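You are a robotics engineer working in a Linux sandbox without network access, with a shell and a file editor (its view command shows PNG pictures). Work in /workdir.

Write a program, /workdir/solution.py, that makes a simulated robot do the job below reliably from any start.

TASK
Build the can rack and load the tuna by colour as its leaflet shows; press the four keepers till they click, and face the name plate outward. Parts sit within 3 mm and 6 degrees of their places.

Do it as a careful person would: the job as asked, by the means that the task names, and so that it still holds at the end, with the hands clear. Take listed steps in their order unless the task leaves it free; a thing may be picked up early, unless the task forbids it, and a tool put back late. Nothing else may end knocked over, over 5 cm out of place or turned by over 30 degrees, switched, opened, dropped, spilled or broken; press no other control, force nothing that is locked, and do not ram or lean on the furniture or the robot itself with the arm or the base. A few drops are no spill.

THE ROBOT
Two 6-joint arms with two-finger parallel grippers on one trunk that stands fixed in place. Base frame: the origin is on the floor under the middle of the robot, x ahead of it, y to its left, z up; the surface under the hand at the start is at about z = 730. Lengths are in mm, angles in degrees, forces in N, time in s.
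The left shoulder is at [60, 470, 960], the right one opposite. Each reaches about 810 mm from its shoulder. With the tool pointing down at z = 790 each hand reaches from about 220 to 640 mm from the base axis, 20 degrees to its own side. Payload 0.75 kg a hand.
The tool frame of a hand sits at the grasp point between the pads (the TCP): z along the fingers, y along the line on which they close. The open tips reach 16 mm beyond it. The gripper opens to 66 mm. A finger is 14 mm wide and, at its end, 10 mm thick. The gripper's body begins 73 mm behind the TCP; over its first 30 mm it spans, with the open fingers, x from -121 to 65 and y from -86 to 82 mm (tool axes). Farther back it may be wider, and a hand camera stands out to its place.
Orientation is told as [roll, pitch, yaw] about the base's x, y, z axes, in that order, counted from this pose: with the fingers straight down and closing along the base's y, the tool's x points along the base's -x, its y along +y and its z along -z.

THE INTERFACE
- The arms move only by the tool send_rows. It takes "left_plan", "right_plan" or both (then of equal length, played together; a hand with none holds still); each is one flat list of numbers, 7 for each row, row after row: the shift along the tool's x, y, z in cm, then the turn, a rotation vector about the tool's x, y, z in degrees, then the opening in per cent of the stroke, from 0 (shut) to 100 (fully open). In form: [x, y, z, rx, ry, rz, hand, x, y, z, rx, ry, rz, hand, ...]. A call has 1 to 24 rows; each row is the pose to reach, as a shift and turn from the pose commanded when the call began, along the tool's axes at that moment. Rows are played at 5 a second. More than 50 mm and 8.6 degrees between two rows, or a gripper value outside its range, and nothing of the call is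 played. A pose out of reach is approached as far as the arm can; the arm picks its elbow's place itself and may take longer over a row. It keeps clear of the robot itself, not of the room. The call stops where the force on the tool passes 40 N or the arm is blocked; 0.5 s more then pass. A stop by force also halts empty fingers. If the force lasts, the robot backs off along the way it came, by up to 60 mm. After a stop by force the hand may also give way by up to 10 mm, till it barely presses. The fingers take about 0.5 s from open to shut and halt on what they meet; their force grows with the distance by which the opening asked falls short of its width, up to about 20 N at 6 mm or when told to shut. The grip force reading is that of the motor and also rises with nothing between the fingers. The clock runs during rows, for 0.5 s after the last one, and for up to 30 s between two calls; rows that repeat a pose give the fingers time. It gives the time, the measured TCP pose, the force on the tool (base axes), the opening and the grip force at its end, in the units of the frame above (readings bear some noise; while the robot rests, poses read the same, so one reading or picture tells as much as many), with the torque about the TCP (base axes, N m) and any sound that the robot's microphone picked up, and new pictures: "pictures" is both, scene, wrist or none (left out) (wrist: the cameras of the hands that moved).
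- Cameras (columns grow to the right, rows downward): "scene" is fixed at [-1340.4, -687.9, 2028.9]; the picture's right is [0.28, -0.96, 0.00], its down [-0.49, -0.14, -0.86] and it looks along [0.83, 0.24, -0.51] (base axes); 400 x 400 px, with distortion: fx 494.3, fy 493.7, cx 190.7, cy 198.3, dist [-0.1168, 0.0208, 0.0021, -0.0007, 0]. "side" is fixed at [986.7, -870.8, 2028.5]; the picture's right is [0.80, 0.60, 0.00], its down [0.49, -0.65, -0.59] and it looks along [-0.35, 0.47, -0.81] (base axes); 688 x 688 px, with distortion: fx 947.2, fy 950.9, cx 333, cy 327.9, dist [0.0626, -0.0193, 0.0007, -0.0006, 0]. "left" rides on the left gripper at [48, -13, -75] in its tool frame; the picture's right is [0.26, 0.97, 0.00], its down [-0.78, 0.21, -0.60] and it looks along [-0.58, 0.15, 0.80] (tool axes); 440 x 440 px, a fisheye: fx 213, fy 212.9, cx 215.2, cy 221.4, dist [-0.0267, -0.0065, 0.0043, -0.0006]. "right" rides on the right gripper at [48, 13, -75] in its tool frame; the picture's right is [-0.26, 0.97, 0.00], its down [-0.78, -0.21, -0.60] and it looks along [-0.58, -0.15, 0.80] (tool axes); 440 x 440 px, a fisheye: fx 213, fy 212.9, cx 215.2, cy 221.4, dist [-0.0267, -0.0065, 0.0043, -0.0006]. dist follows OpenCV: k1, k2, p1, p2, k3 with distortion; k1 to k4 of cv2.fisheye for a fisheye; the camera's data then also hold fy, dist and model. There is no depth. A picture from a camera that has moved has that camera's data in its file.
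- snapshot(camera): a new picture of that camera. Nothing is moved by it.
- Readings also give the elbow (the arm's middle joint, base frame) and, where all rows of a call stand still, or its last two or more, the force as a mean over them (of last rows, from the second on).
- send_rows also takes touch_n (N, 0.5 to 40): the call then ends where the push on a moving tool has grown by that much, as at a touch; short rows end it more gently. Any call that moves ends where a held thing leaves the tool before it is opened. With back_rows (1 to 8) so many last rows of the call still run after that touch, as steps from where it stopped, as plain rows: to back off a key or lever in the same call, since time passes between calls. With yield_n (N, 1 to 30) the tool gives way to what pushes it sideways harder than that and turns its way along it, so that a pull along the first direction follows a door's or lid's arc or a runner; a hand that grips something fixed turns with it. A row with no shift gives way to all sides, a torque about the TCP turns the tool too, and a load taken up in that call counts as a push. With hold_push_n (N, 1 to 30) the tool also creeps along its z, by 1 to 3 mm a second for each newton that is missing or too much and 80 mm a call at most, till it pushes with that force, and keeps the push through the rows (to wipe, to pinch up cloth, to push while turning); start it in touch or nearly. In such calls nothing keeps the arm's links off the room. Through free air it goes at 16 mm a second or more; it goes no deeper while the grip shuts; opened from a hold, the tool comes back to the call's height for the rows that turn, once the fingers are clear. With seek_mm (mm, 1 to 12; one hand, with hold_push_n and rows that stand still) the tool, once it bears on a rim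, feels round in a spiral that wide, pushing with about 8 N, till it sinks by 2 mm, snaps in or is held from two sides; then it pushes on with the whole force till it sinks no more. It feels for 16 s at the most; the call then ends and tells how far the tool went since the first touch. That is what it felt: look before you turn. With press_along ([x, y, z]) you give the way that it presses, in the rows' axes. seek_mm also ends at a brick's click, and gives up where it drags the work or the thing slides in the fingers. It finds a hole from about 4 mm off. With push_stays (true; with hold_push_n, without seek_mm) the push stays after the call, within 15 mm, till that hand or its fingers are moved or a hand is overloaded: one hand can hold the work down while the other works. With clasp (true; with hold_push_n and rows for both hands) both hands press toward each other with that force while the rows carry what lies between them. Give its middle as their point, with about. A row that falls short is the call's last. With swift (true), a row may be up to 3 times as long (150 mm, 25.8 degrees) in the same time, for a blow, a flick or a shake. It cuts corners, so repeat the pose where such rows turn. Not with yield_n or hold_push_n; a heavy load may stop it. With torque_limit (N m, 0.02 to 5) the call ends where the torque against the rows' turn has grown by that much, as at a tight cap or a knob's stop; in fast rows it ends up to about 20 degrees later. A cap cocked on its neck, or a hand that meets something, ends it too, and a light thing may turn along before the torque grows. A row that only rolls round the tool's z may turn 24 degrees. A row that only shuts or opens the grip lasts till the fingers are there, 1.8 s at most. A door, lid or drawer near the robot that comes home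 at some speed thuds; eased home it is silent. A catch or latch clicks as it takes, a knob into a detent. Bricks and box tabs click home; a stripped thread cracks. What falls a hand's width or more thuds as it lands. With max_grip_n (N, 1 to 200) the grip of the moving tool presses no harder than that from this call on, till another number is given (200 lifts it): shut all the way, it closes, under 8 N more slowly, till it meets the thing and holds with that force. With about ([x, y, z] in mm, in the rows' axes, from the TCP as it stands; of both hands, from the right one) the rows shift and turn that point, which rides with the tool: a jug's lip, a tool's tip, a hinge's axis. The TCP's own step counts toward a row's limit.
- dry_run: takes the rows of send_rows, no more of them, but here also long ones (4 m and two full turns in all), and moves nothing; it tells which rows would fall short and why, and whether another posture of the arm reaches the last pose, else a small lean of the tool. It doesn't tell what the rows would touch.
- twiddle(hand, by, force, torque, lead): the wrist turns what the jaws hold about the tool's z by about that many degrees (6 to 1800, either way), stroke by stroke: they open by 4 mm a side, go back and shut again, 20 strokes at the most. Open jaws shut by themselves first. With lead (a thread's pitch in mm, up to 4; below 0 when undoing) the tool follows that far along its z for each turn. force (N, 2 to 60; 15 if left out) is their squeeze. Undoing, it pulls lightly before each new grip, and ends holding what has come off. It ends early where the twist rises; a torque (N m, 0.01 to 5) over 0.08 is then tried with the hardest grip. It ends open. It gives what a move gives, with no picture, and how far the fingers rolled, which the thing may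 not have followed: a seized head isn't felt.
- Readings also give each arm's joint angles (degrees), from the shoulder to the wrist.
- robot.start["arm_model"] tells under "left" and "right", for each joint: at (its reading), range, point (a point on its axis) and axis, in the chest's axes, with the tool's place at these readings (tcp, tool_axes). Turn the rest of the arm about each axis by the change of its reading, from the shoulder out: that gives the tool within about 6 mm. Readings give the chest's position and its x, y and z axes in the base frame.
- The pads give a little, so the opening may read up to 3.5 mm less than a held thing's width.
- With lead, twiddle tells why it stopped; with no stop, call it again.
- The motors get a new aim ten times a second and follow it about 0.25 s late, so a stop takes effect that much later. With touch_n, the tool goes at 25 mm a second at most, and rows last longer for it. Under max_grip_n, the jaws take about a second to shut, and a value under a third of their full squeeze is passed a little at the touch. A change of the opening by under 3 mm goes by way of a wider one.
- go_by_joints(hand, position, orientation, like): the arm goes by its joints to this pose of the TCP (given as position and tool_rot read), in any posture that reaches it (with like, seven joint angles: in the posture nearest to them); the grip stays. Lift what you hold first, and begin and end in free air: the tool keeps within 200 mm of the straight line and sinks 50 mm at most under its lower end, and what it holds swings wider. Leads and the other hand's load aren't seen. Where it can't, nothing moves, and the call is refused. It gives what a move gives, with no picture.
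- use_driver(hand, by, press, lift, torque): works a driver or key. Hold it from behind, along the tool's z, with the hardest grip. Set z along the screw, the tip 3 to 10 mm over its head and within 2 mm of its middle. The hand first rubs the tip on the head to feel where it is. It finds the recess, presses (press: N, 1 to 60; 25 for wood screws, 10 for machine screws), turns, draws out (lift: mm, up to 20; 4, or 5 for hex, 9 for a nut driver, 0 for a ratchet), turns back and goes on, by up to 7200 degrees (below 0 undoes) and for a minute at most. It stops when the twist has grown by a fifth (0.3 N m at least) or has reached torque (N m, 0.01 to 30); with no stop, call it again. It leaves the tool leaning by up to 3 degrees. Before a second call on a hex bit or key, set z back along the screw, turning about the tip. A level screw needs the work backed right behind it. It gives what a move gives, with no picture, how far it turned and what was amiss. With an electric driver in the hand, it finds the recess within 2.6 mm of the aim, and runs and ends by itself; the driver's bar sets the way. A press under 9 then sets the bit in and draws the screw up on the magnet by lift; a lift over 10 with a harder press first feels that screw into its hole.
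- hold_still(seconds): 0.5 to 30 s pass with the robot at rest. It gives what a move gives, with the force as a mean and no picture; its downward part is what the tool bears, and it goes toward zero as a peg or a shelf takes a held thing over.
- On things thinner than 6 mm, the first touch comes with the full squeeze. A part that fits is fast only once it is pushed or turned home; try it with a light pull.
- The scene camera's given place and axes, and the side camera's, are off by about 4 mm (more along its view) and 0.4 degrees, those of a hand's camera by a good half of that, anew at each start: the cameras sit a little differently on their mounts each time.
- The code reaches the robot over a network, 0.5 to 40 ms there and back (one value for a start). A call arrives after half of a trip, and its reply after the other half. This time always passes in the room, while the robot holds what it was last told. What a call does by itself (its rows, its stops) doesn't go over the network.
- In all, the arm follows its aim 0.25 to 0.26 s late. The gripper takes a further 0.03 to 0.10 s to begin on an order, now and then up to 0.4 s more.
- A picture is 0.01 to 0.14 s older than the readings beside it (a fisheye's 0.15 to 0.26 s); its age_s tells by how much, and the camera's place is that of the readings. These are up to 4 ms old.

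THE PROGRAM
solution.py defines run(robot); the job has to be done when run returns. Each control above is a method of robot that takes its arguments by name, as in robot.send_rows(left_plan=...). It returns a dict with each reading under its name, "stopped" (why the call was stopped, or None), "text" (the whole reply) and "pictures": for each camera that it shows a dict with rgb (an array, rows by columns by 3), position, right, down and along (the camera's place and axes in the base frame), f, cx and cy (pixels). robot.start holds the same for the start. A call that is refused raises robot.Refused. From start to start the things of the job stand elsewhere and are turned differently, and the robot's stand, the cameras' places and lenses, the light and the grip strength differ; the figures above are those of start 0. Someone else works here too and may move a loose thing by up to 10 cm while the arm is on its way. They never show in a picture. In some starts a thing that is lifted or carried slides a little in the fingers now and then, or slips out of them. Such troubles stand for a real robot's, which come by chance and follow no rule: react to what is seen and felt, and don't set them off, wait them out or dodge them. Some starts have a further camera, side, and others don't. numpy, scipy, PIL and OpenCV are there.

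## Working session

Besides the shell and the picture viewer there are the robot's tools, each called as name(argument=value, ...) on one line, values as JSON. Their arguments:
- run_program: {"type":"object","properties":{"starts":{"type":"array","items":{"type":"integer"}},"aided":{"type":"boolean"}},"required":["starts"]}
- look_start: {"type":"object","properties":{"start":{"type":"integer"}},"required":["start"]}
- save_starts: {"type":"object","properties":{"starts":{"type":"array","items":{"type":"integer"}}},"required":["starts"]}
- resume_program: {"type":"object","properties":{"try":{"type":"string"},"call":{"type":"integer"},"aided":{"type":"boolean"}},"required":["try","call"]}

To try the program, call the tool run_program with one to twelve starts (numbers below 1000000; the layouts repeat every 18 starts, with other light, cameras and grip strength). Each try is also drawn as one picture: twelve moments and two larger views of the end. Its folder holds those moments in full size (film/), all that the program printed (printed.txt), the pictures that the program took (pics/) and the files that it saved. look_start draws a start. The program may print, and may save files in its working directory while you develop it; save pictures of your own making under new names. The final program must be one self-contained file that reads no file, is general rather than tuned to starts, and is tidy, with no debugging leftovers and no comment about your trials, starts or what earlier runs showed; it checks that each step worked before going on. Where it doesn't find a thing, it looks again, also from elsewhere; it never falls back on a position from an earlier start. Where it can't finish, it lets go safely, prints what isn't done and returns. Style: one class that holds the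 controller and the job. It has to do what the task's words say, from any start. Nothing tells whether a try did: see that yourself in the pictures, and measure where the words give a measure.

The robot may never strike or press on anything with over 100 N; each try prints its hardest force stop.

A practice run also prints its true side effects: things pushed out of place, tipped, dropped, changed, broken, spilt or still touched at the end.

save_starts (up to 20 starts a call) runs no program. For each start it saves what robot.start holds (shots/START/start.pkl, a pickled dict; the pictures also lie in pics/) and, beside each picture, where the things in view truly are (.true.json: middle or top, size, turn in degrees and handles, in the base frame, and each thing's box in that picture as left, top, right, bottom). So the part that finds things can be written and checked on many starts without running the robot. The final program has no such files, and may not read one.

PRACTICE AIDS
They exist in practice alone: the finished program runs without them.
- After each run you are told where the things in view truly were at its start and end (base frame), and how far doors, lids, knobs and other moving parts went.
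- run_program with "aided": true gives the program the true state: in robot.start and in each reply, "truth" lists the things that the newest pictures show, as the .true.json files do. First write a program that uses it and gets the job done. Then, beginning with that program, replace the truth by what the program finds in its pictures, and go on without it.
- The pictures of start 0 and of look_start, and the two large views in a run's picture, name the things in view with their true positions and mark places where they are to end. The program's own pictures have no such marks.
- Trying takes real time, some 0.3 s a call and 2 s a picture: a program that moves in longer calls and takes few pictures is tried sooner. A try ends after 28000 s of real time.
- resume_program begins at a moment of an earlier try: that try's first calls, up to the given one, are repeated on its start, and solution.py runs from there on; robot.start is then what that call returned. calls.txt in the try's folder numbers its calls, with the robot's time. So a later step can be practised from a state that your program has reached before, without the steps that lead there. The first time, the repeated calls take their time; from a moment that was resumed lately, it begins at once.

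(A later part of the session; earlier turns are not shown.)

run_program(starts=[162,165,166,168,173,183,178], aided=true)

```text
start 162: the program ran to its end; ended at 1346 s after 575 calls; force stops 0; side effects: none; picture: runs/017_start162/film.png
truly, at the start (base frame, mm): bamboo plinth middle [586.0, -105.0, 752.0], turned -90.0 degrees; stepped side middle [614.0, 177.0, 789.0], turned 180.0 degrees; stepped side middle [666.0, 177.0, 789.0], turned 180.0 degrees; collared rod middle [408.0, 177.0, 759.0], turned -90.0 degrees; collared rod middle [448.0, 177.0, 759.0], turned -90.0 degrees; collared rod middle [488.0, 177.0, 759.0], turned -90.0 degrees; collared rod middle [528.0, 177.0, 759.0], turned -90.0 degrees; small tuna can middle [424.0, -418.0, 778.0], turned 180.0 degrees; small tuna can middle [534.0, -356.0, 778.0], turned 180.0 degrees; small tuna can middle [424.0, -294.0, 778.0], turned 180.0 degrees; small tuna can middle [424.0, -480.0, 778.0], turned 180.0 degrees; small tuna can middle [534.0, -418.0, 778.0], turned 180.0 degrees; small tuna can middle [424.0, -356.0, 778.0], turned 180.0 degrees; small tuna can middle [534.0, -294.0, 778.0], turned 180.0 degrees; small tuna can middle [534.0, -480.0, 778.0], turned 180.0 degrees; name plate middle [425.0, -105.0, 764.0], turned -90.0 degrees
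truly, at the end (base frame, mm): bamboo plinth middle [586.0, -105.0, 752.0], turned -90.0 degrees; stepped side middle [590.0, -218.0, 793.0], turned -90.0 degrees; stepped side middle [590.0, 7.0, 793.0], turned -90.0 degrees; collared rod middle [654.0, -106.0, 830.0], turned -90.0 degrees; collared rod middle [605.0, -106.0, 830.0], turned -90.0 degrees; collared rod middle [576.0, -106.0, 785.0], turned -90.0 degrees; collared rod middle [527.0, -105.0, 785.0], turned -90.0 degrees; small tuna can middle [551.0, -31.0, 813.0], turned 0.0 degrees; small tuna can middle [551.0, -81.0, 813.0], turned 0.0 degrees; small tuna can middle [551.0, -180.0, 813.0], turned 180.0 degrees; small tuna can middle [551.0, -130.0, 813.0], turned 0.0 degrees; small tuna can middle [629.0, -83.0, 858.0], turned 0.0 degrees; small tuna can middle [629.0, -31.0, 858.0], turned 0.0 degrees; small tuna can middle [629.0, -180.0, 858.0], turned 0.0 degrees; small tuna can middle [629.0, -131.0, 858.0], turned 0.0 degrees; name plate middle [502.0, -104.0, 768.0], turned -90.0 degrees
The rack is built and loaded.
done 19 575 cpu 527 wall 2293

start 165: the program ran to its end; ended at 2026 s after 642 calls; force stops 3, the hardest at 50 N; side effects: none; picture: runs/017_start165/film.png
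truly, at the start (base frame, mm): bamboo plinth middle [500.0, 6.0, 752.0], turned 95.0 degrees; stepped side middle [510.0, 301.0, 789.0], turned 180.0 degrees; stepped side middle [562.0, 300.0, 789.0], turned 180.0 degrees; collared rod middle [304.0, 303.0, 759.0], turned -90.0 degrees; collared rod middle [344.0, 302.0, 759.0], turned -90.0 degrees; collared rod middle [384.0, 302.0, 759.0], turned -90.0 degrees; collared rod middle [424.0, 302.0, 759.0], turned -90.0 degrees; small tuna can middle [315.0, -293.0, 778.0], turned 180.0 degrees; small tuna can middle [425.0, -231.0, 778.0], turned 180.0 degrees; small tuna can middle [316.0, -169.0, 778.0], turned 180.0 degrees; small tuna can middle [314.0, -355.0, 778.0], turned 180.0 degrees; small tuna can middle [425.0, -293.0, 778.0], turned 180.0 degrees; small tuna can middle [315.0, -231.0, 778.0], turned 180.0 degrees; small tuna can middle [426.0, -169.0, 778.0], turned 180.0 degrees; small tuna can middle [424.0, -355.0, 778.0], turned 180.0 degrees; name plate middle [319.0, 20.0, 764.0], turned -90.0 degrees
truly, at the end (base frame, mm): bamboo plinth middle [500.0, 7.0, 752.0], turned 95.0 degrees; stepped side middle [506.0, -105.0, 793.0], turned 95.0 degrees; stepped side middle [485.0, 119.0, 794.0], turned 95.0 degrees; collared rod middle [511.0, 8.0, 785.0], turned -85.0 degrees; collared rod middle [480.0, 8.0, 830.0], turned -85.0 degrees; collared rod middle [559.0, 12.0, 785.0], turned -85.0 degrees; collared rod middle [433.0, 2.0, 830.0], turned 95.0 degrees; small tuna can middle [315.0, -293.0, 778.0], turned 180.0 degrees; small tuna can middle [425.0, -231.0, 778.0], turned 180.0 degrees; small tuna can middle [316.0, -169.0, 778.0], turned 180.0 degrees; small tuna can middle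 [314.0, -355.0, 778.0], turned 180.0 degrees; small tuna can middle [425.0, -293.0, 778.0], turned 180.0 degrees; small tuna can middle [315.0, -231.0, 778.0], turned 180.0 degrees; small tuna can middle [426.0, -169.0, 778.0], turned 180.0 degrees; small tuna can middle [424.0, -355.0, 778.0], turned 180.0 degrees; name plate middle [319.0, 20.0, 764.0], turned -90.0 degrees
Not done: plate at [-84.0, 0.0], blue can at [43.0, 25.0], blue can at [43.0, 75.0], yellow can at [43.0, -25.0], yellow can at [43.0, -75.0], red can at [-35.0, 25.0], red can at [-35.0, 75.0], green can at [-35.0, -25.0], green can at [-35.0, -75.0]
done 10 642 cpu 1140 wall 3426

start 166: the program ran to its end; ended at 1332 s after 475 calls; force stops 0; side effects: none; picture: runs/017_start166/film.png
truly, at the start (base frame, mm): bamboo plinth middle [586.0, -55.0, 752.0], turned -90.0 degrees; stepped side middle [614.0, 227.0, 789.0], turned 180.0 degrees; stepped side middle [666.0, 227.0, 789.0], turned 180.0 degrees; collared rod middle [408.0, 227.0, 759.0], turned -90.0 degrees; collared rod middle [448.0, 227.0, 759.0], turned -90.0 degrees; collared rod middle [488.0, 227.0, 759.0], turned -90.0 degrees; collared rod middle [528.0, 227.0, 759.0], turned -90.0 degrees; small tuna can middle [424.0, -368.0, 778.0], turned 180.0 degrees; small tuna can middle [534.0, -306.0, 778.0], turned 180.0 degrees; small tuna can middle [424.0, -244.0, 778.0], turned 180.0 degrees; small tuna can middle [424.0, -430.0, 778.0], turned 180.0 degrees; small tuna can middle [534.0, -368.0, 778.0], turned 180.0 degrees; small tuna can middle [424.0, -306.0, 778.0], turned 180.0 degrees; small tuna can middle [534.0, -244.0, 778.0], turned 180.0 degrees; small tuna can middle [534.0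, -430.0, 778.0], turned 180.0 degrees; name plate middle [425.0, -55.0, 764.0], turned -90.0 degrees
truly, at the end (base frame, mm): bamboo plinth middle [586.0, -55.0, 752.0], turned -90.0 degrees; stepped side middle [590.0, -168.0, 793.0], turned -90.0 degrees; stepped side middle [633.0, 218.0, 766.0], turned 110.0 degrees; collared rod middle [408.0, 227.0, 759.0], turned -90.0 degrees; collared rod middle [448.0, 227.0, 759.0], turned -90.0 degrees; collared rod middle [488.0, 227.0, 759.0], turned -90.0 degrees; collared rod middle [528.0, 227.0, 759.0], turned -90.0 degrees; small tuna can middle [424.0, -368.0, 778.0], turned 180.0 degrees; small tuna can middle [534.0, -306.0, 778.0], turned 180.0 degrees; small tuna can middle [424.0, -244.0, 778.0], turned 180.0 degrees; small tuna can middle [424.0, -430.0, 778.0], turned 180.0 degrees; small tuna can middle [534.0, -368.0, 778.0], turned 180.0 degrees; small tuna can middle [424.0, -306.0, 778.0], turned 180.0 degrees; small tuna can middle [534.0, -244.0, 778.0], turned 180.0 degrees; small tuna can middle [534.0, -430.0, 778.0], turned 180.0 degrees; name plate middle [425.0, -55.0, 764.0], turned -90.0 degrees
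Not done: side at [4.0, 112.0], rod at [67.0, 0.0], rod at [19.0, 0.0], rod at [-11.0, 0.0], rod at [-59.0, 0.0], keeper at [43.0, 112.0], keeper at [43.0, -112.0], keeper at [-35.0, 112.0], keeper at [-35.0, -112.0], plate at [-84.0, 0.0], blue can at [43.0, 25.0], blue can at [43.0, 75.0], yellow can at [43.0, -25.0], yellow can at [43.0, -75.0], red can at [-35.0, 25.0], red can at [-35.0, 75.0], green can at [-35.0, -25.0], green can at [-35.0, -75.0]
done 1 475 cpu 583 wall 2347

start 168: the program ran to its end; ended at 1267 s after 540 calls; force stops 0; side effects: none; picture: runs/017_start168/film.png
truly, at the start (base frame, mm): bamboo plinth middle [526.0, -2.0, 752.0], turned -91.0 degrees; stepped side middle [559.0, 279.0, 789.0], turned 179.0 degrees; stepped side middle [611.0, 278.0, 789.0], turned 179.0 degrees; collared rod middle [353.0, 283.0, 759.0], turned -91.0 degrees; collared rod middle [393.0, 282.0, 759.0], turned -91.0 degrees; collared rod middle [433.0, 281.0, 759.0], turned -91.0 degrees; collared rod middle [473.0, 281.0, 759.0], turned -91.0 degrees; small tuna can middle [358.0, -313.0, 778.0], turned 179.0 degrees; small tuna can middle [469.0, -252.0, 778.0], turned 179.0 degrees; small tuna can middle [360.0, -189.0, 778.0], turned 179.0 degrees; small tuna can middle [357.0, -375.0, 778.0], turned 179.0 degrees; small tuna can middle [468.0, -314.0, 778.0], turned 179.0 degrees; small tuna can middle [359.0, -251.0, 778.0], turned 179.0 degrees; small tuna can middle [470.0, -190.0, 778.0], turned 179.0 degrees; small tuna can middle [467.0, -376.0, 778.0], turned 179.0 degrees; name plate middle [365.0, 0.0, 764.0], turned -91.0 degrees
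truly, at the end (base frame, mm): bamboo plinth middle [526.0, -2.0, 752.0], turned -91.0 degrees; stepped side middle [528.0, -115.0, 793.0], turned -91.0 degrees; stepped side middle [532.0, 110.0, 793.0], turned -91.0 degrees; collared rod middle [545.0, -2.0, 830.0], turned -91.0 degrees; collared rod middle [594.0, -4.0, 830.0], turned 89.0 degrees; collared rod middle [467.0, -2.0, 785.0], turned 89.0 degrees; collared rod middle [516.0, -3.0, 785.0], turned -91.0 degrees; small tuna can middle [493.0, 72.0, 813.0], turned 179.0 degrees; small tuna can middle [492.0, 23.0, 813.0], turned -1.0 degrees; small tuna can middle [490.0, -77.0, 813.0], turned -1.0 degrees; small tuna can middle [491.0, -27.0, 813.0], turned -1.0 degrees; small tuna can middle [571.0, 72.0, 858.0], turned 179.0 degrees; small tuna can middle [570.0, 23.0, 858.0], turned -1.0 degrees; small tuna can middle [568.0, -78.0, 858.0], turned -1.0 degrees; small tuna can middle [569.0, -28.0, 858.0], turned -1.0 degrees; name plate middle [442.0, 0.0, 768.0], turned -91.0 degrees
The rack is built and loaded.
done 19 540 cpu 519 wall 2284

start 173: the program ran to its end; ended at 1350 s after 530 calls; force stops 0; side effects: none; picture: runs/017_start173/film.png
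truly, at the start (base frame, mm): bamboo plinth middle [482.0, 10.0, 752.0], turned -90.0 degrees; stepped side middle [512.0, 291.0, 789.0], turned 180.0 degrees; stepped side middle [564.0, 291.0, 789.0], turned 180.0 degrees; collared rod middle [306.0, 293.0, 759.0], turned -90.0 degrees; collared rod middle [346.0, 292.0, 759.0], turned -90.0 degrees; collared rod middle [386.0, 292.0, 759.0], turned -90.0 degrees; collared rod middle [426.0, 292.0, 759.0], turned -90.0 degrees; small tuna can middle [318.0, -302.0, 778.0], turned 180.0 degrees; small tuna can middle [428.0, -241.0, 778.0], turned 180.0 degrees; small tuna can middle [319.0, -178.0, 778.0], turned 180.0 degrees; small tuna can middle [317.0, -364.0, 778.0], turned 180.0 degrees; small tuna can middle [428.0, -303.0, 778.0], turned 180.0 degrees; small tuna can middle [318.0, -240.0, 778.0], turned 180.0 degrees; small tuna can middle [429.0, -179.0, 778.0], turned 180.0 degrees; small tuna can middle [427.0, -365.0, 778.0], turned 180.0 degrees; name plate middle [321.0, 11.0, 764.0], turned -90.0 degrees
truly, at the end (base frame, mm): bamboo plinth middle [482.0, 9.0, 752.0], turned -90.0 degrees; stepped side middle [486.0, -103.0, 793.0], turned -90.0 degrees; stepped side middle [487.0, 121.0, 793.0], turned -90.0 degrees; collared rod middle [472.0, 9.0, 785.0], turned -90.0 degrees; collared rod middle [423.0, 10.0, 785.0], turned -90.0 degrees; collared rod middle [501.0, 9.0, 830.0], turned -90.0 degrees; collared rod middle [550.0, 9.0, 830.0], turned 90.0 degrees; small tuna can middle [448.0, 85.0, 813.0], turned 180.0 degrees; small tuna can middle [448.0, 35.0, 813.0], turned 0.0 degrees; small tuna can middle [447.0, -15.0, 813.0], turned 0.0 degrees; small tuna can middle [447.0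, -64.0, 813.0], turned 180.0 degrees; small tuna can middle [526.0, 34.0, 858.0], turned 0.0 degrees; small tuna can middle [526.0, 84.0, 858.0], turned 180.0 degrees; small tuna can middle [525.0, -66.0, 858.0], turned 0.0 degrees; small tuna can middle [525.0, -16.0, 858.0], turned 0.0 degrees; name plate middle [398.0, 9.0, 768.0], turned -90.0 degrees
The rack is built and loaded.
done 19 530 cpu 604 wall 2425

start 183: the program ran to its end; ended at 2330 s after 709 calls; force stops 1, the hardest at 65 N; side effects: none; picture: runs/017_start183/film.png
truly, at the start (base frame, mm): bamboo plinth middle [500.0, 6.0, 752.0], turned 95.0 degrees; stepped side middle [510.0, 301.0, 789.0], turned 180.0 degrees; stepped side middle [562.0, 300.0, 789.0], turned 180.0 degrees; collared rod middle [304.0, 303.0, 759.0], turned -90.0 degrees; collared rod middle [344.0, 302.0, 759.0], turned -90.0 degrees; collared rod middle [384.0, 302.0, 759.0], turned -90.0 degrees; collared rod middle [424.0, 302.0, 759.0], turned -90.0 degrees; small tuna can middle [315.0, -293.0, 778.0], turned 180.0 degrees; small tuna can middle [425.0, -231.0, 778.0], turned 180.0 degrees; small tuna can middle [316.0, -169.0, 778.0], turned 180.0 degrees; small tuna can middle [314.0, -355.0, 778.0], turned 180.0 degrees; small tuna can middle [425.0, -293.0, 778.0], turned 180.0 degrees; small tuna can middle [315.0, -231.0, 778.0], turned 180.0 degrees; small tuna can middle [426.0, -169.0, 778.0], turned 180.0 degrees; small tuna can middle [424.0, -355.0, 778.0], turned 180.0 degrees; name plate middle [319.0, 20.0, 764.0], turned -90.0 degrees
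truly, at the end (base frame, mm): bamboo plinth middle [500.0, 6.0, 752.0], turned 95.0 degrees; stepped side middle [506.0, -106.0, 793.0], turned 95.0 degrees; stepped side middle [485.0, 119.0, 794.0], turned 95.0 degrees; collared rod middle [558.0, 12.0, 785.0], turned -85.0 degrees; collared rod middle [480.0, 5.0, 830.0], turned -85.0 degrees; collared rod middle [510.0, 7.0, 785.0], turned -85.0 degrees; collared rod middle [432.0, 2.0, 830.0], turned -85.0 degrees; small tuna can middle [315.0, -293.0, 778.0], turned 180.0 degrees; small tuna can middle [425.0, -231.0, 778.0], turned 180.0 degrees; small tuna can middle [316.0, -169.0, 778.0], turned 180.0 degrees; small tuna can middle [314.0, -355.0, 778.0], turned 180.0 degrees; small tuna can middle [425.0, -293.0, 778.0], turned 180.0 degrees; small tuna can middle [315.0, -231.0, 778.0], turned 180.0 degrees; small tuna can middle [426.0, -169.0, 778.0], turned 180.0 degrees; small tuna can middle [424.0, -355.0, 778.0], turned 180.0 degrees; name plate middle [347.0, -27.0, 764.0], turned -157.0 degrees
Not done: plate at [-84.0, 0.0], blue can at [43.0, 25.0], blue can at [43.0, 75.0], yellow can at [43.0, -25.0], yellow can at [43.0, -75.0], red can at [-35.0, 25.0], red can at [-35.0, 75.0], green can at [-35.0, -25.0], green can at [-35.0, -75.0]
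done 10 709 cpu 1354 wall 4050

start 178: the program ran to its end; ended at 1369 s after 530 calls; force stops 0; side effects: none; picture: runs/017_start178/film.png
truly, at the start (base frame, mm): bamboo plinth middle [579.0, -45.0, 752.0], turned -91.0 degrees; stepped side middle [613.0, 236.0, 789.0], turned 179.0 degrees; stepped side middle [665.0, 235.0, 789.0], turned 179.0 degrees; collared rod middle [407.0, 241.0, 759.0], turned -91.0 degrees; collared rod middle [447.0, 240.0, 759.0], turned -91.0 degrees; collared rod middle [487.0, 239.0, 759.0], turned -91.0 degrees; collared rod middle [527.0, 238.0, 759.0], turned -91.0 degrees; small tuna can middle [410.0, -355.0, 778.0], turned 179.0 degrees; small tuna can middle [521.0, -295.0, 778.0], turned 179.0 degrees; small tuna can middle [413.0, -231.0, 778.0], turned 179.0 degrees; small tuna can middle [409.0, -417.0, 778.0], turned 179.0 degrees; small tuna can middle [520.0, -357.0, 778.0], turned 179.0 degrees; small tuna can middle [411.0, -293.0, 778.0], turned 179.0 degrees; small tuna can middle [523.0, -233.0, 778.0], turned 179.0 degrees; small tuna can middle [519.0, -419.0, 778.0], turned 179.0 degrees; name plate middle [418.0, -42.0, 764.0], turned -91.0 degrees
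truly, at the end (base frame, mm): bamboo plinth middle [579.0, -46.0, 752.0], turned -91.0 degrees; stepped side middle [580.0, -157.0, 793.0], turned -91.0 degrees; stepped side middle [656.0, 100.0, 785.0], turned -91.0 degrees; collared rod middle [407.0, 241.0, 759.0], turned -91.0 degrees; collared rod middle [447.0, 240.0, 759.0], turned -91.0 degrees; collared rod middle [487.0, 239.0, 759.0], turned -91.0 degrees; collared rod middle [527.0, 238.0, 759.0], turned -91.0 degrees; small tuna can middle [410.0, -355.0, 778.0], turned 179.0 degrees; small tuna can middle [521.0, -295.0, 778.0], turned 179.0 degrees; small tuna can middle [413.0, -231.0, 778.0], turned 179.0 degrees; small tuna can middle [409.0, -417.0, 778.0], turned 179.0 degrees; small tuna can middle [520.0, -357.0, 778.0], turned 179.0 degrees; small tuna can middle [411.0, -293.0, 778.0], turned 179.0 degrees; small tuna can middle [523.0, -233.0, 778.0], turned 179.0 degrees; small tuna can middle [519.0, -419.0, 778.0], turned 179.0 degrees; name plate middle [418.0, -42.0, 764.0], turned -91.0 degrees
Not done: side at [4.0, 112.0], rod at [67.0, 0.0], rod at [19.0, 0.0], rod at [-11.0, 0.0], rod at [-59.0, 0.0], keeper at [43.0, 112.0], keeper at [43.0, -112.0], keeper at [-35.0, 112.0], keeper at [-35.0, -112.0], plate at [-84.0, 0.0], blue can at [43.0, 25.0], blue can at [43.0, 75.0], yellow can at [43.0, -25.0], yellow can at [43.0, -75.0], red can at [-35.0, 25.0], red can at [-35.0, 75.0], green can at [-35.0, -25.0], green can at [-35.0, -75.0]
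done 1 530 cpu 512 wall 2358
```

```bash
cd /workdir; for d in runs/017_*; do cp -r $d/pics $d/p; done; mkdir -p old/src017; cp src/* old/src017/; sed -n '/fill #1side/,$p' runs/017_start166/log.txt | cut -c1-230 | head -90
```

```text
 79 p27   273s fill #1side
 79 p27   273s  plan [side21] #1side -> [L[(14 0 60)](0.7 0.0 -0.7) c24.3 play22.0, L[(14 0 60)](0.7 0.0 -0.7) c1.0 play22.0] 
 79 p27   273s  pick L[(14 0 60)](0.7 0.0 -0.7) c24.3 play22.0
 81 p28   279s   check L side21 -> True share 0.84 errP (-1.8 0.5 0.6) tilt 0
 83 p29   281s   check L side21 -> True share 0.71 errP (-1.9 0.5 0.7) tilt 0
 84 p29   283s   grab side21 L[(14 0 60)](0.7 0.0 -0.7) c24.3 play22.0 -> True width 11.9
 86 p30   284s   check L side21 -> True share 0.85 held (-0.1 -0.0 -1.3 -0.0 -0.6 0.5) errP (-1.7 0.4 0.2) tilt 6
 86 p30   284s  plan [side21] #1side -> [L[(16 -0 59)](0.7 0.0 -0.7) c0.0 play, L[(16 -0 59)](0.7 0.0 -0.7) c-0.6 play22.0] 
 86 p30   284s  put side21 #1side L[(16 -0 59)](0.7 0.0 -0.7) c-0.6 play22.0
 90 p31   298s   check L side21 -> True share 0.83 held (-1.0 -0.1 4.3 -0.1 -0.8 0.2) vs place (-2.0 0.6 26.5)(0.1 0.7 -0.0) errP (-0.7 3.6 -0.1) tilt 1
 92 p32   300s   check L side21 -> True share 0.82 held (-1.1 -0.2 4.5 -0.0 -0.9 0.2) vs place (-2.5 2.2 19.3)(0.2 2.9 0.1) errP (-1.6 3.1 -0.4) tilt 3
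 94 p32   307s   seat L [5] -> True left (4.2 -2.2 11.8)F(6 -5 10) push 4
 95 p33   307s   check L side21 -> True share 0.76 held (-1.0 -0.2 4.3 -0.2 -1.2 0.3) vs place (5.1 -2.7 11.6)(-0.6 -1.0 -0.4) errP (0.1 3.8 -0.0) tilt 0
 97 p34   308s   check L side21 -> True share 0.81 held (-0.9 -0.1 4.3 -0.0 -1.9 0.3) vs place (2.0 0.4 21.0)(-0.2 -2.2 -0.4) errP (-0.9 5.6 0.3) tilt 2
 99 p34   316s   seat L [5] -> True left (3.5 -2.7 11.9)F(-5 6 11) push 4
100 p35   316s   check L side21 -> True share 0.78 held (-0.8 -0.2 4.1 -0.1 -2.4 0.4) vs place (4.0 -3.2 11.9)(-0.5 -0.7 -0.1) errP (-0.9 5.3 0.2) tilt 0
102 p36   317s   check L side21 -> True share 0.82 held (-0.8 -0.2 4.3 -0.1 -2.2 0.3) vs place (-2.2 1.3 18.4)(0.2 2.9 0.1) errP (-1.3 6.3 -0.4) tilt 3
104 p36   324s   seat L [5] -> True left (3.3 -3.3 12.2)F(3 -3 13) push 4
105 p37   324s   check L side21 -> True share 0.70 held (1.4 -0.7 2.5 0.2 -3.3 0.3) vs place (1.1 -4.6 13.9)(-0.8 -0.2 -0.3) errP (-2.3 6.2 2.2) tilt 0
107 p38   326s   check L side21 -> True share 0.78 held (0.6 -0.4 3.3 0.1 -3.1 0.2) vs place (3.4 0.8 18.2)(-0.0 -2.8 0.0) errP (-2.1 8.0 0.4) tilt 2
109 p38   333s   seat L [5] -> True left (3.4 -4.2 12.8)F(-8 6 10) push 4
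110 p39   333s   check L side21 -> True share 0.63 held (1.0 -0.6 2.6 0.2 -4.3 0.3) vs place (3.4 -4.4 13.4)(-1.0 -0.1 -0.3) errP (-2.9 7.5 0.6) tilt 1
111 p39   336s  plan [side21] #1side -> [L[(18 -1 63)](0.8 0.0 -0.6) c0.0 play, L[(18 -1 63)](0.8 0.0 -0.6) c3.2 play22.0] 
111 p39   336s  put side21 #1side L[(18 -1 63)](0.8 0.0 -0.6) c3.2 play22.0
113 p40   337s   check L side21 -> True share 0.80 held (0.6 -0.4 3.2 0.1 -3.3 0.2) vs place (1.2 0.3 31.7)(-0.0 -0.9 0.3) errP (-1.7 7.5 0.9) tilt 0
115 p41   339s   check L side21 -> True share 0.81 held (0.3 -0.3 3.6 0.1 -3.2 0.2) vs place (-1.5 1.8 19.7)(-0.0 2.8 0.1) errP (-1.6 7.0 0.9) tilt 4
117 p41   346s   seat L [5] -> True left (2.0 -5.0 12.7)F(-3 4 12) push 4
118 p42   346s   check L side21 -> True share 0.61 held (0.3 -0.4 3.5 -0.0 -3.6 0.3) vs place (3.1 -5.2 12.5)(-0.4 -1.1 -0.7) errP (-0.9 7.3 0.7) tilt 0
120 p43   348s   check L side21 -> True share 0.80 held (0.1 -0.4 3.7 0.0 -4.0 0.3) vs place (2.1 -1.8 19.3)(-0.4 -2.4 -0.2) errP (-0.9 6.7 -0.5) tilt 1
122 p43   354s   seat L [5] -> True left (3.7 -3.6 12.3)F(-6 6 10) push 4
123 p44   354s   check L side21 -> True share 0.74 held (0.2 -0.4 3.5 0.0 -5.0 0.3) vs place (3.8 -4.4 12.4)(-0.8 -0.3 0.0) errP (-1.6 6.3 0.6) tilt 1
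125 p45   356s   check L side21 -> True share 0.81 held (-0.0 -0.4 3.9 0.0 -4.2 0.3) vs place (-1.4 1.7 19.7)(0.5 2.1 0.2) errP (-2.0 8.5 -1.1) tilt 2
127 p45   362s   seat L [5] -> True left (3.9 -2.3 11.7)F(0 -0 12) push 4
128 p46   362s   check L side21 -> True share 0.74 held (0.1 -0.5 3.5 -0.0 -4.9 0.4) vs place (4.4 -3.3 11.9)(-0.4 -0.6 -0.3) errP (-1.2 8.1 0.1) tilt 0
130 p47   364s   check L side21 -> True share 0.80 held (0.1 -0.4 3.8 0.1 -5.0 0.3) vs place (2.2 1.1 20.1)(-0.1 -2.9 0.1) errP (-0.1 8.3 0.3) tilt 2
132 p47   370s   seat L [5] -> True left (3.7 -3.3 12.4)F(-2 -0 11) push 4
133 p48   370s   check L side21 -> True share 0.68 held (0.3 -0.5 3.4 0.1 -5.9 0.4) vs place (4.2 -3.6 12.6)(-0.9 -0.3 -0.2) errP (-1.2 8.2 0.8) tilt 1
134 p48   372s  plan [side21] #1side -> [L[(17 -0 64)](0.8 0.0 -0.6) c0.0 play, L[(17 -0 64)](0.8 0.0 -0.6) c7.2 play22.0] 
134 p48   372s  put side21 #1side L[(17 -0 64)](0.8 0.0 -0.6) c7.2 play22.0
136 p49   374s   check L side21 -> True share 0.77 held (0.1 -0.5 3.8 0.0 -5.3 0.4) vs place (0.5 0.5 30.2)(-0.1 -0.6 0.2) errP (-1.0 8.8 0.4) tilt 0
138 p50   375s   check L side21 -> True share 0.79 held (0.0 -0.4 3.9 0.0 -5.2 0.3) vs place (-2.0 2.1 18.3)(0.3 2.8 0.2) errP (-0.9 8.0 -0.6) tilt 4
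140 p51   376s   check L side21 -> True share 0.80 held (-0.0 -0.4 4.0 0.0 -5.2 0.3) vs place (-2.1 -2.8 21.8)(-0.3 2.8 -0.4) errP (-1.0 7.6 -0.1) tilt 4
142 p52   378s   check L side21 -> True share 0.81 held (-0.1 -0.4 4.0 -0.0 -5.2 0.3) vs place (-3.1 1.9 18.9)(0.2 3.0 0.3) errP (0.2 7.9 -0.0) tilt 4
144 p52   385s   seat L [5] -> True left (2.6 -3.7 12.3)F(-0 1 12) push 4
145 p53   385s   check L side21 -> True share 0.71 held (0.1 -0.5 3.7 -0.0 -6.1 0.4) vs place (3.0 -4.0 12.4)(-0.5 -0.6 -0.4) errP (-0.5 8.5 0.5) tilt 0
147 p54   386s   check L side21 -> True share 0.77 held (0.1 -0.5 3.9 0.1 -6.3 0.4) vs place (1.8 -2.4 18.9)(-0.3 -2.6 0.1) errP (-0.2 8.0 0.1) tilt 2
149 p54   393s   seat L [5] -> True left (3.5 -3.1 12.1)F(-6 5 12) push 4
150 p55   393s   check L side21 -> True share 0.75 held (-0.2 -0.5 4.0 0.1 -6.6 0.4) vs place (4.7 -3.8 11.7)(-0.6 -1.0 -0.0) errP (0.0 7.9 -0.2) tilt 0
152 p56   394s   check L side21 -> True share 0.80 held (-0.4 -0.5 4.1 0.1 -6.0 0.3) vs place (-0.7 1.5 21.0)(0.0 2.2 0.2) errP (-1.0 9.7 -0.9) tilt 2
154 p57   396s   check L side21 -> True share 0.78 held (-0.5 -0.4 4.1 0.1 -5.8 0.2) vs place (-2.7 -1.7 20.3)(-0.0 2.9 0.3) errP (-0.4 9.5 -0.6) tilt 4
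156 p57   402s   seat L [5] -> True left (4.8 -1.2 12.1)F(-1 2 11) push 4
157 p58   402s   check L side21 -> True share 0.74 held (-0.3 -0.5 3.9 0.0 -5.9 0.4) vs place (6.0 -2.3 11.9)(-0.3 -1.2 -0.2) errP (0.1 9.2 -0.0) tilt 0
159 p59   404s   check L side21 -> True share 0.75 held (-0.4 -0.5 4.0 0.1 -6.4 0.3) vs place (2.2 1.2 20.0)(-0.1 -2.4 0.1) errP (0.5 9.5 -0.9) tilt 1
161 p59   410s   seat L [5] -> True left (4.4 -3.1 12.1)F(-3 1 11) push 4
162 p60   410s   check L side21 -> True share 0.73 held (-0.3 -0.6 3.8 0.1 -7.2 0.4) vs place (5.1 -3.2 12.1)(-0.8 -0.5 -0.2) errP (-0.1 9.5 -0.8) tilt 1
163 p60   413s  plan [side21] #1side -> [L[(17 -1 65)](0.8 0.0 -0.6) c0.0 play, R[(62 0 58)](-1.0 0.0 -0.3) c4.7 play16, L[(14 0 60)](0.9 0.0 -0.5) c4.1 play16, L[(14 0 60)](0.9 0.0 -0.5) c1.1 play22.0] 
163 p60   413s  hand_over side21 R[(62 0 58)](-1.0 0.0 -0.3) c4.7 play16
166 p61   420s   check L side21 -> True share 0.67 held (0.0 -0.5 4.1 0.1 -6.8 0.4) errP (-1.1 6.5 1.3) tilt 71
168 p62   425s   check R side21 -> True share 0.72 held (-0.2 -0.6 4.1 0.2 -6.6 0.3) errP (-0.2 6.0 0.8) tilt 71
170 p63   427s   check R side21 -> True share 0.75 held (-0.5 -0.5 4.0 0.1 -6.8 0.2) errP (0.0 5.4 0.6) tilt 71
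171 p63   428s   grab side21 R[(62 0 58)](-1.0 0.0 -0.3) c4.7 play16 -> True width 11.8
175 p64   435s   check R side21 -> True share 0.85 held (-0.2 0.0 0.0 -0.2 -0.2 0.1) errP (0.5 4.8 0.9) tilt 71
175 p64   435s  plan [side21] #1side -> [R[(60 0 57)](-1.0 -0.0 -0.3) c0.0 play, L[(14 0 60)](0.9 0.0 -0.5) c4.0 play16, L[(14 0 60)](0.9 0.0 -0.5) c1.3 play22.0] 
175 p64   435s  hand_over side21 L[(14 0 60)](0.9 0.0 -0.5) c4.0 play16
177 p65   438s   check R side21 -> True share 0.93 held (-0.3 0.0 0.0 -0.2 -0.3 0.1) errP (-0.6 4.9 0.9) tilt 97
179 p66   444s   check L side21 -> True share 0.80 held (0.0 0.1 0.1 -0.2 -0.2 0.2) errP (-1.1 5.2 1.1) tilt 97
181 p67   445s   check L side21 -> True share 0.71 held (0.2 0.1 0.3 -0.3 -0.7 0.3) errP (-0.8 5.7 0.2) tilt 97
182 p67   447s   grab side21 L[(14 0 60)](0.9 0.0 -0.5) c4.0 play16 -> True width 11.8
186 p68   454s   check L side21 -> True share 0.71 held (-0.0 -0.2 0.4 -0.0 0.0 0.3) errP (-1.2 6.5 0.9) tilt 97
186 p68   454s  plan [side21] #1side -> [L[(15 -0 58)](0.9 0.0 -0.5) c0.0 play, L[(15 -0 58)](0.9 0.0 -0.5) c-0.5 play22.0] 
186 p68   454s  put side21 #1side L[(15 -0 58)](0.9 0.0 -0.5) c-0.5 play22.0
189 p69   462s   check L side21 -> True share 0.68 held (0.1 -0.2 0.4 -0.1 -0.4 0.2) vs place (-1.9 -3.3 31.6)(-0.5 0.5 -0.0) errP (-1.3 8.3 -1.3) tilt 1
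191 p70   464s   check L side21 -> True share 0.65 held (0.2 -0.2 0.5 -0.1 -0.6 0.1) vs place (-1.1 1.1 20.7)(-0.2 3.0 0.5) errP (-1.6 8.5 -0.3) tilt 3
193 p70   470s   seat L [5] -> True left (4.7 -1.3 12.3)F(3 -4 12) push 4
194 p71   470s   check L side21 -> True share 0.64 held (0.3 -0.2 0.4 -0.1 -1.7 0.1) vs place (5.0 -1.6 12.3)(-0.3 -0.5 -0.2) errP (-0.1 8.8 0.3) tilt 1
196 p72   472s   check L side21 -> True share 0.67 held (0.5 -0.2 0.4 -0.0 -2.6 0.1) vs place (0.9 0.5 19.0)(-0.1 -1.9 -0.2) errP (-0.4 9.8 0.1) tilt 2
198 p72   479s   seat L [5] -> True left (4.5 -3.3 12.5)F(-5 4 11) push 4
199 p73   479s   check L side21 -> True share 0.70 held (0.9 -0.1 0.9 -0.4 -4.0 0.3) vs place (4.0 -3.7 11.9)(-0.4 -0.0 -0.1) errP (-0.9 9.8 -1.0) tilt 1
201 p74   481s   check L side21 -> True share 0.70 held (0.7 -0.1 0.9 -0.2 -3.3 0.2) vs place (-2.1 0.3 19.0)(0.1 2.4 -0.0) errP (-2.1 11.4 -2.0) tilt 2
202 p74   487s   seat L [5] -> True left (4.0 -1.2 11.2)F(3 -2 9) push 4
203 p75   487s   check L side21 -> True share 0.57 held (0.5 -0.2 0.7 -0.2 -4.2 0.3) vs place (4.7 -2.7 11.2)(-0.6 -0.5 0.3) errP (-0.6 11.0 -1.7) tilt 1
205 p76   489s   check L side21 -> True share 0.73 held (0.5 -0.2 0.8 -0.1 -5.0 0.3) vs place (3.4 0.3 21.6)(-0.2 -2.4 -0.0) errP (-0.3 11.7 -0.4) tilt 2
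207 p76   496s   seat L [5] -> True left (4.2 -2.6 12.3)F(-4 3 9) push 4
208 p77   496s   check L side21 -> True share 0.71 held (0.6 -0.2 0.8 -0.2 -5.7 0.4) vs place (5.2 -2.5 12.1)(-0.5 -0.6 0.0) errP (-0.1 12.1 -0.9) tilt 1
209 p77   498s  set_down side21
213 p77   513s   seat L [5] -> True left (1.3 -0.1 6.1)F(-0 -0 5) push 1
216 p77   517s  plan [side21] #1side -> [L[(14 0 60)](0.7 0.0 -0.7) c13.9 play22.0, L[(14 0 60)](0.7 0.0 -0.7) c1.5 play22.0] 
216 p77   517s  pick L[(14 0 60)](0.7 0.0 -0.7) c13.9 play22.0
218 p78   521s   check L side21 -> True share 0.78 errP (-1.3 7.5 1.7) tilt 0
220 p79   524s   check L side21 -> True share 0.76 errP (-1.8 7.9 1.4) tilt 0
```

```bash
cd /workdir; sed -n '/fill #1side/,$p' runs/017_start178/log.txt | cut -c1-230 | head -70
```

```text
 82 p27   286s fill #1side
 82 p27   286s  plan [side21] #1side -> [L[(14 0 60)](0.7 0.0 -0.7) c28.0 play22.0, L[(14 0 60)](0.7 0.0 -0.7) c1.0 play22.0] 
 82 p27   286s  pick L[(14 0 60)](0.7 0.0 -0.7) c28.0 play22.0
 84 p28   292s   check L side21 -> True share 0.81 errP (0.6 -1.1 0.1) tilt 0
 86 p29   294s   check L side21 -> True share 0.64 errP (0.9 -1.1 0.1) tilt 0
 87 p29   296s   grab side21 L[(14 0 60)](0.7 0.0 -0.7) c28.0 play22.0 -> True width 11.9
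 89 p30   298s   check L side21 -> True share 0.84 held (-0.1 0.1 -1.2 0.5 -0.6 -0.4) errP (1.2 -1.2 -0.0) tilt 6
 89 p30   298s  plan [side21] #1side -> [L[(14 0 59)](0.7 0.0 -0.7) c0.0 play, L[(14 0 59)](0.7 0.0 -0.7) c-0.7 play22.0] 
 89 p30   298s  put side21 #1side L[(14 0 59)](0.7 0.0 -0.7) c-0.7 play22.0
 92 p31   307s   check L side21 -> True share 0.61 held (0.0 0.1 -1.1 0.5 -0.9 -0.4) vs place (-1.4 0.6 31.8)(-0.2 0.2 0.1) errP (1.5 1.7 0.2) tilt 1
 94 p32   309s   check L side21 -> True share 0.64 held (0.1 0.1 -1.1 0.4 -0.9 -0.4) vs place (-3.5 -0.8 20.7)(0.0 2.9 -0.3) errP (1.3 1.1 -0.0) tilt 3
 95 p32   316s   seat L [5] -> True left (4.3 -0.9 12.2)F(-3 3 11) push 4
 96 p33   316s   check L side21 -> True share 0.67 held (0.2 0.1 -1.1 0.2 -1.6 -0.2) vs place (4.9 0.9 12.3)(-0.4 -0.5 -0.2) errP (2.2 2.9 0.6) tilt 1
 98 p34   317s   check L side21 -> True share 0.67 held (0.3 0.1 -1.1 0.2 -2.1 -0.1) vs place (2.8 0.5 21.0)(-0.3 -2.3 0.0) errP (2.7 3.7 0.3) tilt 2
100 p34   324s   seat L [5] -> True left (3.2 -2.6 12.6)F(-9 7 13) push 4
101 p35   324s   check L side21 -> True share 0.60 held (0.5 -0.0 -1.1 0.0 -2.6 0.0) vs place (3.8 -2.8 12.4)(-0.4 -0.8 -0.2) errP (2.8 3.3 0.7) tilt 1
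103 p36   326s   check L side21 -> True share 0.59 held (0.4 -0.0 -1.1 0.0 -2.6 -0.0) vs place (-3.9 -1.9 19.5)(0.1 2.8 -0.2) errP (0.9 2.9 -0.3) tilt 2
105 p36   333s   seat L [5] -> True left (4.9 -0.7 11.7)F(-2 4 12) push 4
106 p37   333s   check L side21 -> True share 0.63 held (0.6 0.1 -0.9 -0.3 -4.1 -0.2) vs place (4.3 -1.7 11.5)(-0.2 0.2 0.0) errP (2.1 3.3 -0.2) tilt 1
108 p38   335s   check L side21 -> True share 0.59 held (0.6 0.2 -1.0 -0.2 -4.6 -0.2) vs place (2.9 0.9 20.8)(-0.2 -2.5 0.0) errP (1.7 4.0 -1.0) tilt 3
110 p38   342s   seat L [5] -> True left (2.5 -3.5 11.2)F(-7 4 12) push 4
111 p39   342s   check L side21 -> False share 0.59 held (0.6 0.2 -1.0 -0.2 -4.6 -0.2) vs place (4.3 -3.6 10.9)(-0.7 -1.2 0.2) errP (2.9 3.8 -0.8) tilt 1
112 p39   344s  plan [side21] #1side -> [L[(16 0 59)](0.8 -0.0 -0.6) c0.0 play, L[(16 0 59)](0.8 -0.0 -0.6) c3.1 play22.0] 
112 p39   344s  put side21 #1side L[(16 0 59)](0.8 -0.0 -0.6) c3.1 play22.0
114 p40   345s   check L side21 -> True share 0.59 held (0.7 0.1 -1.0 -0.2 -4.7 -0.1) vs place (-0.1 0.4 32.5)(-0.0 -0.1 -0.1) errP (2.6 3.3 -0.3) tilt 1
116 p41   347s   check L side21 -> True share 0.57 held (0.7 0.1 -1.0 -0.3 -4.5 -0.1) vs place (-3.0 0.1 20.7)(-0.0 2.7 -0.1) errP (2.8 5.1 -0.0) tilt 4
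117 p41   354s   seat L [5] -> True left (3.5 -1.3 12.3)F(-4 5 14) push 4
118 p42   354s   check L side21 -> True share 0.56 held (0.7 0.1 -1.0 -0.3 -4.6 0.0) vs place (4.8 -1.5 12.3)(-0.3 -1.2 -0.2) errP (3.6 4.5 0.6) tilt 1
120 p43   356s   check L side21 -> True share 0.57 held (0.7 0.1 -1.0 -0.2 -5.0 0.0) vs place (2.5 1.7 19.9)(-0.2 -2.5 0.3) errP (3.4 4.8 0.1) tilt 2
122 p43   363s   seat L [5] -> True left (3.8 -2.3 12.5)F(-4 1 14) push 4
123 p44   363s   check L side21 -> True share 0.54 held (0.9 -0.0 -1.1 -0.3 -5.8 0.0) vs place (4.2 -2.6 12.3)(-0.5 -0.6 0.1) errP (3.4 4.5 0.5) tilt 1
125 p45   365s   check L side21 -> True share 0.58 held (0.9 0.1 -1.0 -0.2 -5.6 -0.1) vs place (-3.8 0.9 19.2)(0.1 3.0 -0.1) errP (2.2 6.8 0.4) tilt 2
127 p45   372s   seat L [5] -> True left (5.1 -1.7 12.2)F(-2 2 11) push 4
128 p46   372s   check L side21 -> True share 0.55 held (0.9 0.1 -1.1 -0.2 -5.6 -0.0) vs place (6.5 -2.7 12.0)(-0.4 -1.2 -0.1) errP (3.1 6.3 0.2) tilt 1
130 p47   374s   check L side21 -> True share 0.57 held (0.8 0.1 -1.1 -0.1 -5.9 -0.0) vs place (3.3 1.2 20.1)(-0.3 -2.7 0.1) errP (3.1 6.3 0.2) tilt 2
132 p47   381s   seat L [5] -> True left (3.5 -2.6 12.5)F(-11 8 14) push 4
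133 p48   381s   check L side21 -> True share 0.54 held (1.1 -0.0 -1.1 -0.3 -6.8 0.0) vs place (4.1 -2.1 12.3)(-0.3 -0.4 0.0) errP (3.4 6.0 0.5) tilt 1
134 p48   383s  plan [side21] #1side -> [L[(16 -0 59)](0.8 -0.0 -0.6) c0.0 play, L[(16 -0 59)](0.8 -0.0 -0.6) c7.1 play22.0] 
134 p48   383s  put side21 #1side L[(16 -0 59)](0.8 -0.0 -0.6) c7.1 play22.0
136 p49   385s   check L side21 -> True share 0.58 held (1.0 0.0 -1.1 -0.3 -6.4 -0.0) vs place (1.7 0.5 32.0)(-0.4 -0.5 0.3) errP (3.2 6.8 0.2) tilt 1
138 p50   386s   check L side21 -> True share 0.54 held (1.0 0.0 -1.1 -0.3 -6.1 -0.0) vs place (-3.5 0.6 20.3)(0.1 2.6 -0.1) errP (3.4 6.6 0.5) tilt 4
139 p50   393s   seat L [5] -> True left (3.8 -2.0 12.8)F(-3 5 14) push 4
140 p51   393s   check L side21 -> True share 0.53 held (0.9 -0.0 -1.1 -0.3 -6.1 0.1) vs place (5.2 -2.1 12.5)(-0.3 -1.3 -0.3) errP (3.9 6.9 0.7) tilt 1
142 p52   394s   check L side21 -> True share 0.57 held (0.9 0.0 -1.2 -0.1 -6.3 0.1) vs place (2.7 1.6 19.6)(-0.0 -2.6 0.4) errP (3.7 6.5 -0.2) tilt 1
144 p52   401s   seat L [5] -> True left (3.9 -2.5 12.3)F(-8 5 12) push 4
145 p53   401s   check L side21 -> True share 0.53 held (1.1 -0.1 -1.2 -0.3 -7.0 0.0) vs place (4.1 -2.7 12.1)(-0.3 -0.5 0.1) errP (3.6 6.4 0.3) tilt 1
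147 p54   403s   check L side21 -> True share 0.58 held (1.1 0.0 -1.2 -0.1 -6.8 -0.1) vs place (-3.0 0.8 19.1)(0.2 2.7 -0.0) errP (1.9 7.7 -0.7) tilt 2
149 p54   410s   seat L [5] -> True left (4.7 -0.7 12.3)F(-2 4 12) push 4
150 p55   410s   check L side21 -> True share 0.55 held (1.1 0.0 -1.3 -0.1 -6.8 -0.0) vs place (6.1 -1.8 12.1)(-0.4 -1.2 -0.1) errP (2.9 7.3 0.2) tilt 1
152 p56   412s   check L side21 -> True share 0.55 held (1.0 0.0 -1.3 -0.0 -7.1 -0.0) vs place (3.1 1.1 21.7)(-0.1 -2.5 0.2) errP (3.1 7.1 -0.2) tilt 1
154 p56   419s   seat L [5] -> True left (3.2 -2.5 12.1)F(-10 8 14) push 4
155 p57   419s   check L side21 -> True share 0.51 held (1.0 -0.1 -1.4 -0.2 -6.9 0.0) vs place (5.1 -2.0 11.8)(-0.2 -1.3 0.0) errP (2.9 7.0 -0.0) tilt 1
156 p57   421s  plan [side21] #1side -> [L[(16 -0 59)](0.8 -0.0 -0.6) c0.0 play, R[(62 0 58)](-1.0 0.0 -0.3) c4.5 play16, L[(14 0 60)](0.9 0.0 -0.5) c4.1 play16, L[(14 0 60)](0.9 0.0 -0.5) c1.1 play22.0] 
156 p57   421s  hand_over side21 R[(62 0 58)](-1.0 0.0 -0.3) c4.5 play16
159 p58   433s   check L side21 -> True share 0.66 held (0.3 0.1 -1.9 -0.1 -4.1 0.0) errP (2.4 4.6 1.7) tilt 80
162 p59   444s   check R side21 -> True share 0.69 held (0.3 -0.1 -1.9 0.1 -4.2 -0.0) errP (2.3 5.3 2.0) tilt 80
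164 p60   446s   check R side21 -> True share 0.58 held (0.3 -0.0 -2.1 0.1 -4.3 0.1) errP (2.2 4.7 1.8) tilt 80
165 p60   447s   grab side21 R[(62 0 58)](-1.0 0.0 -0.3) c4.5 play16 -> True width 11.5
170 p61   460s   check R side21 -> True share 0.92 held (0.6 -0.0 0.6 -0.0 -0.3 0.3) errP (2.0 5.7 1.4) tilt 80
170 p61   460s  plan [side21] #1side -> [R[(63 -0 59)](-1.0 -0.0 -0.3) c0.0 play, L[(14 0 60)](0.9 0.0 -0.5) c3.9 play16, L[(14 0 60)](0.9 0.0 -0.5) c1.3 play22.0] 
170 p61   460s  hand_over side21 L[(14 0 60)](0.9 0.0 -0.5) c3.9 play16
172 p62   462s   check R side21 -> True share 0.93 held (0.7 -0.0 0.6 -0.0 -0.3 0.3) errP (1.1 5.0 1.1) tilt 84
175 p63   470s   check L side21 -> True share 0.73 held (0.7 -0.1 0.6 0.1 -0.0 0.2) errP (1.6 5.3 1.0) tilt 84
177 p64   472s   check L side21 -> True share 0.75 held (0.7 -0.1 0.7 -0.0 -0.0 0.0) errP (1.8 5.2 1.0) tilt 84
178 p64   473s   grab side21 L[(14 0 60)](0.9 0.0 -0.5) c3.9 play16 -> True width 11.3
183 p65   485s   check L side21 -> True share 0.80 held (-0.3 -0.1 -0.1 -0.3 0.3 -0.2) errP (1.8 5.1 0.7) tilt 84
183 p65   485s  plan [side21] #1side -> [L[(13 -0 60)](0.9 -0.0 -0.5) c0.0 play, L[(13 -0 60)](0.9 -0.0 -0.5) c-0.5 play22.0] 
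183 p65   485s  put side21 #1side L[(13 -0 60)](0.9 -0.0 -0.5) c-0.5 play22.0
187 p66   499s   check L side21 -> True share 0.83 held (-0.3 -0.1 -0.2 -0.2 0.3 -0.2) vs place (-0.8 -0.9 32.2)(0.1 -0.0 -0.7) errP (1.0 6.0 1.4) tilt 1
189 p67   501s   check L side21 -> True share 0.85 held (-0.2 -0.1 -0.1 -0.2 0.2 -0.2) vs place (-3.7 -1.3 20.5)(0.1 2.9 -0.2) errP (0.3 5.6 0.6) tilt 3
```

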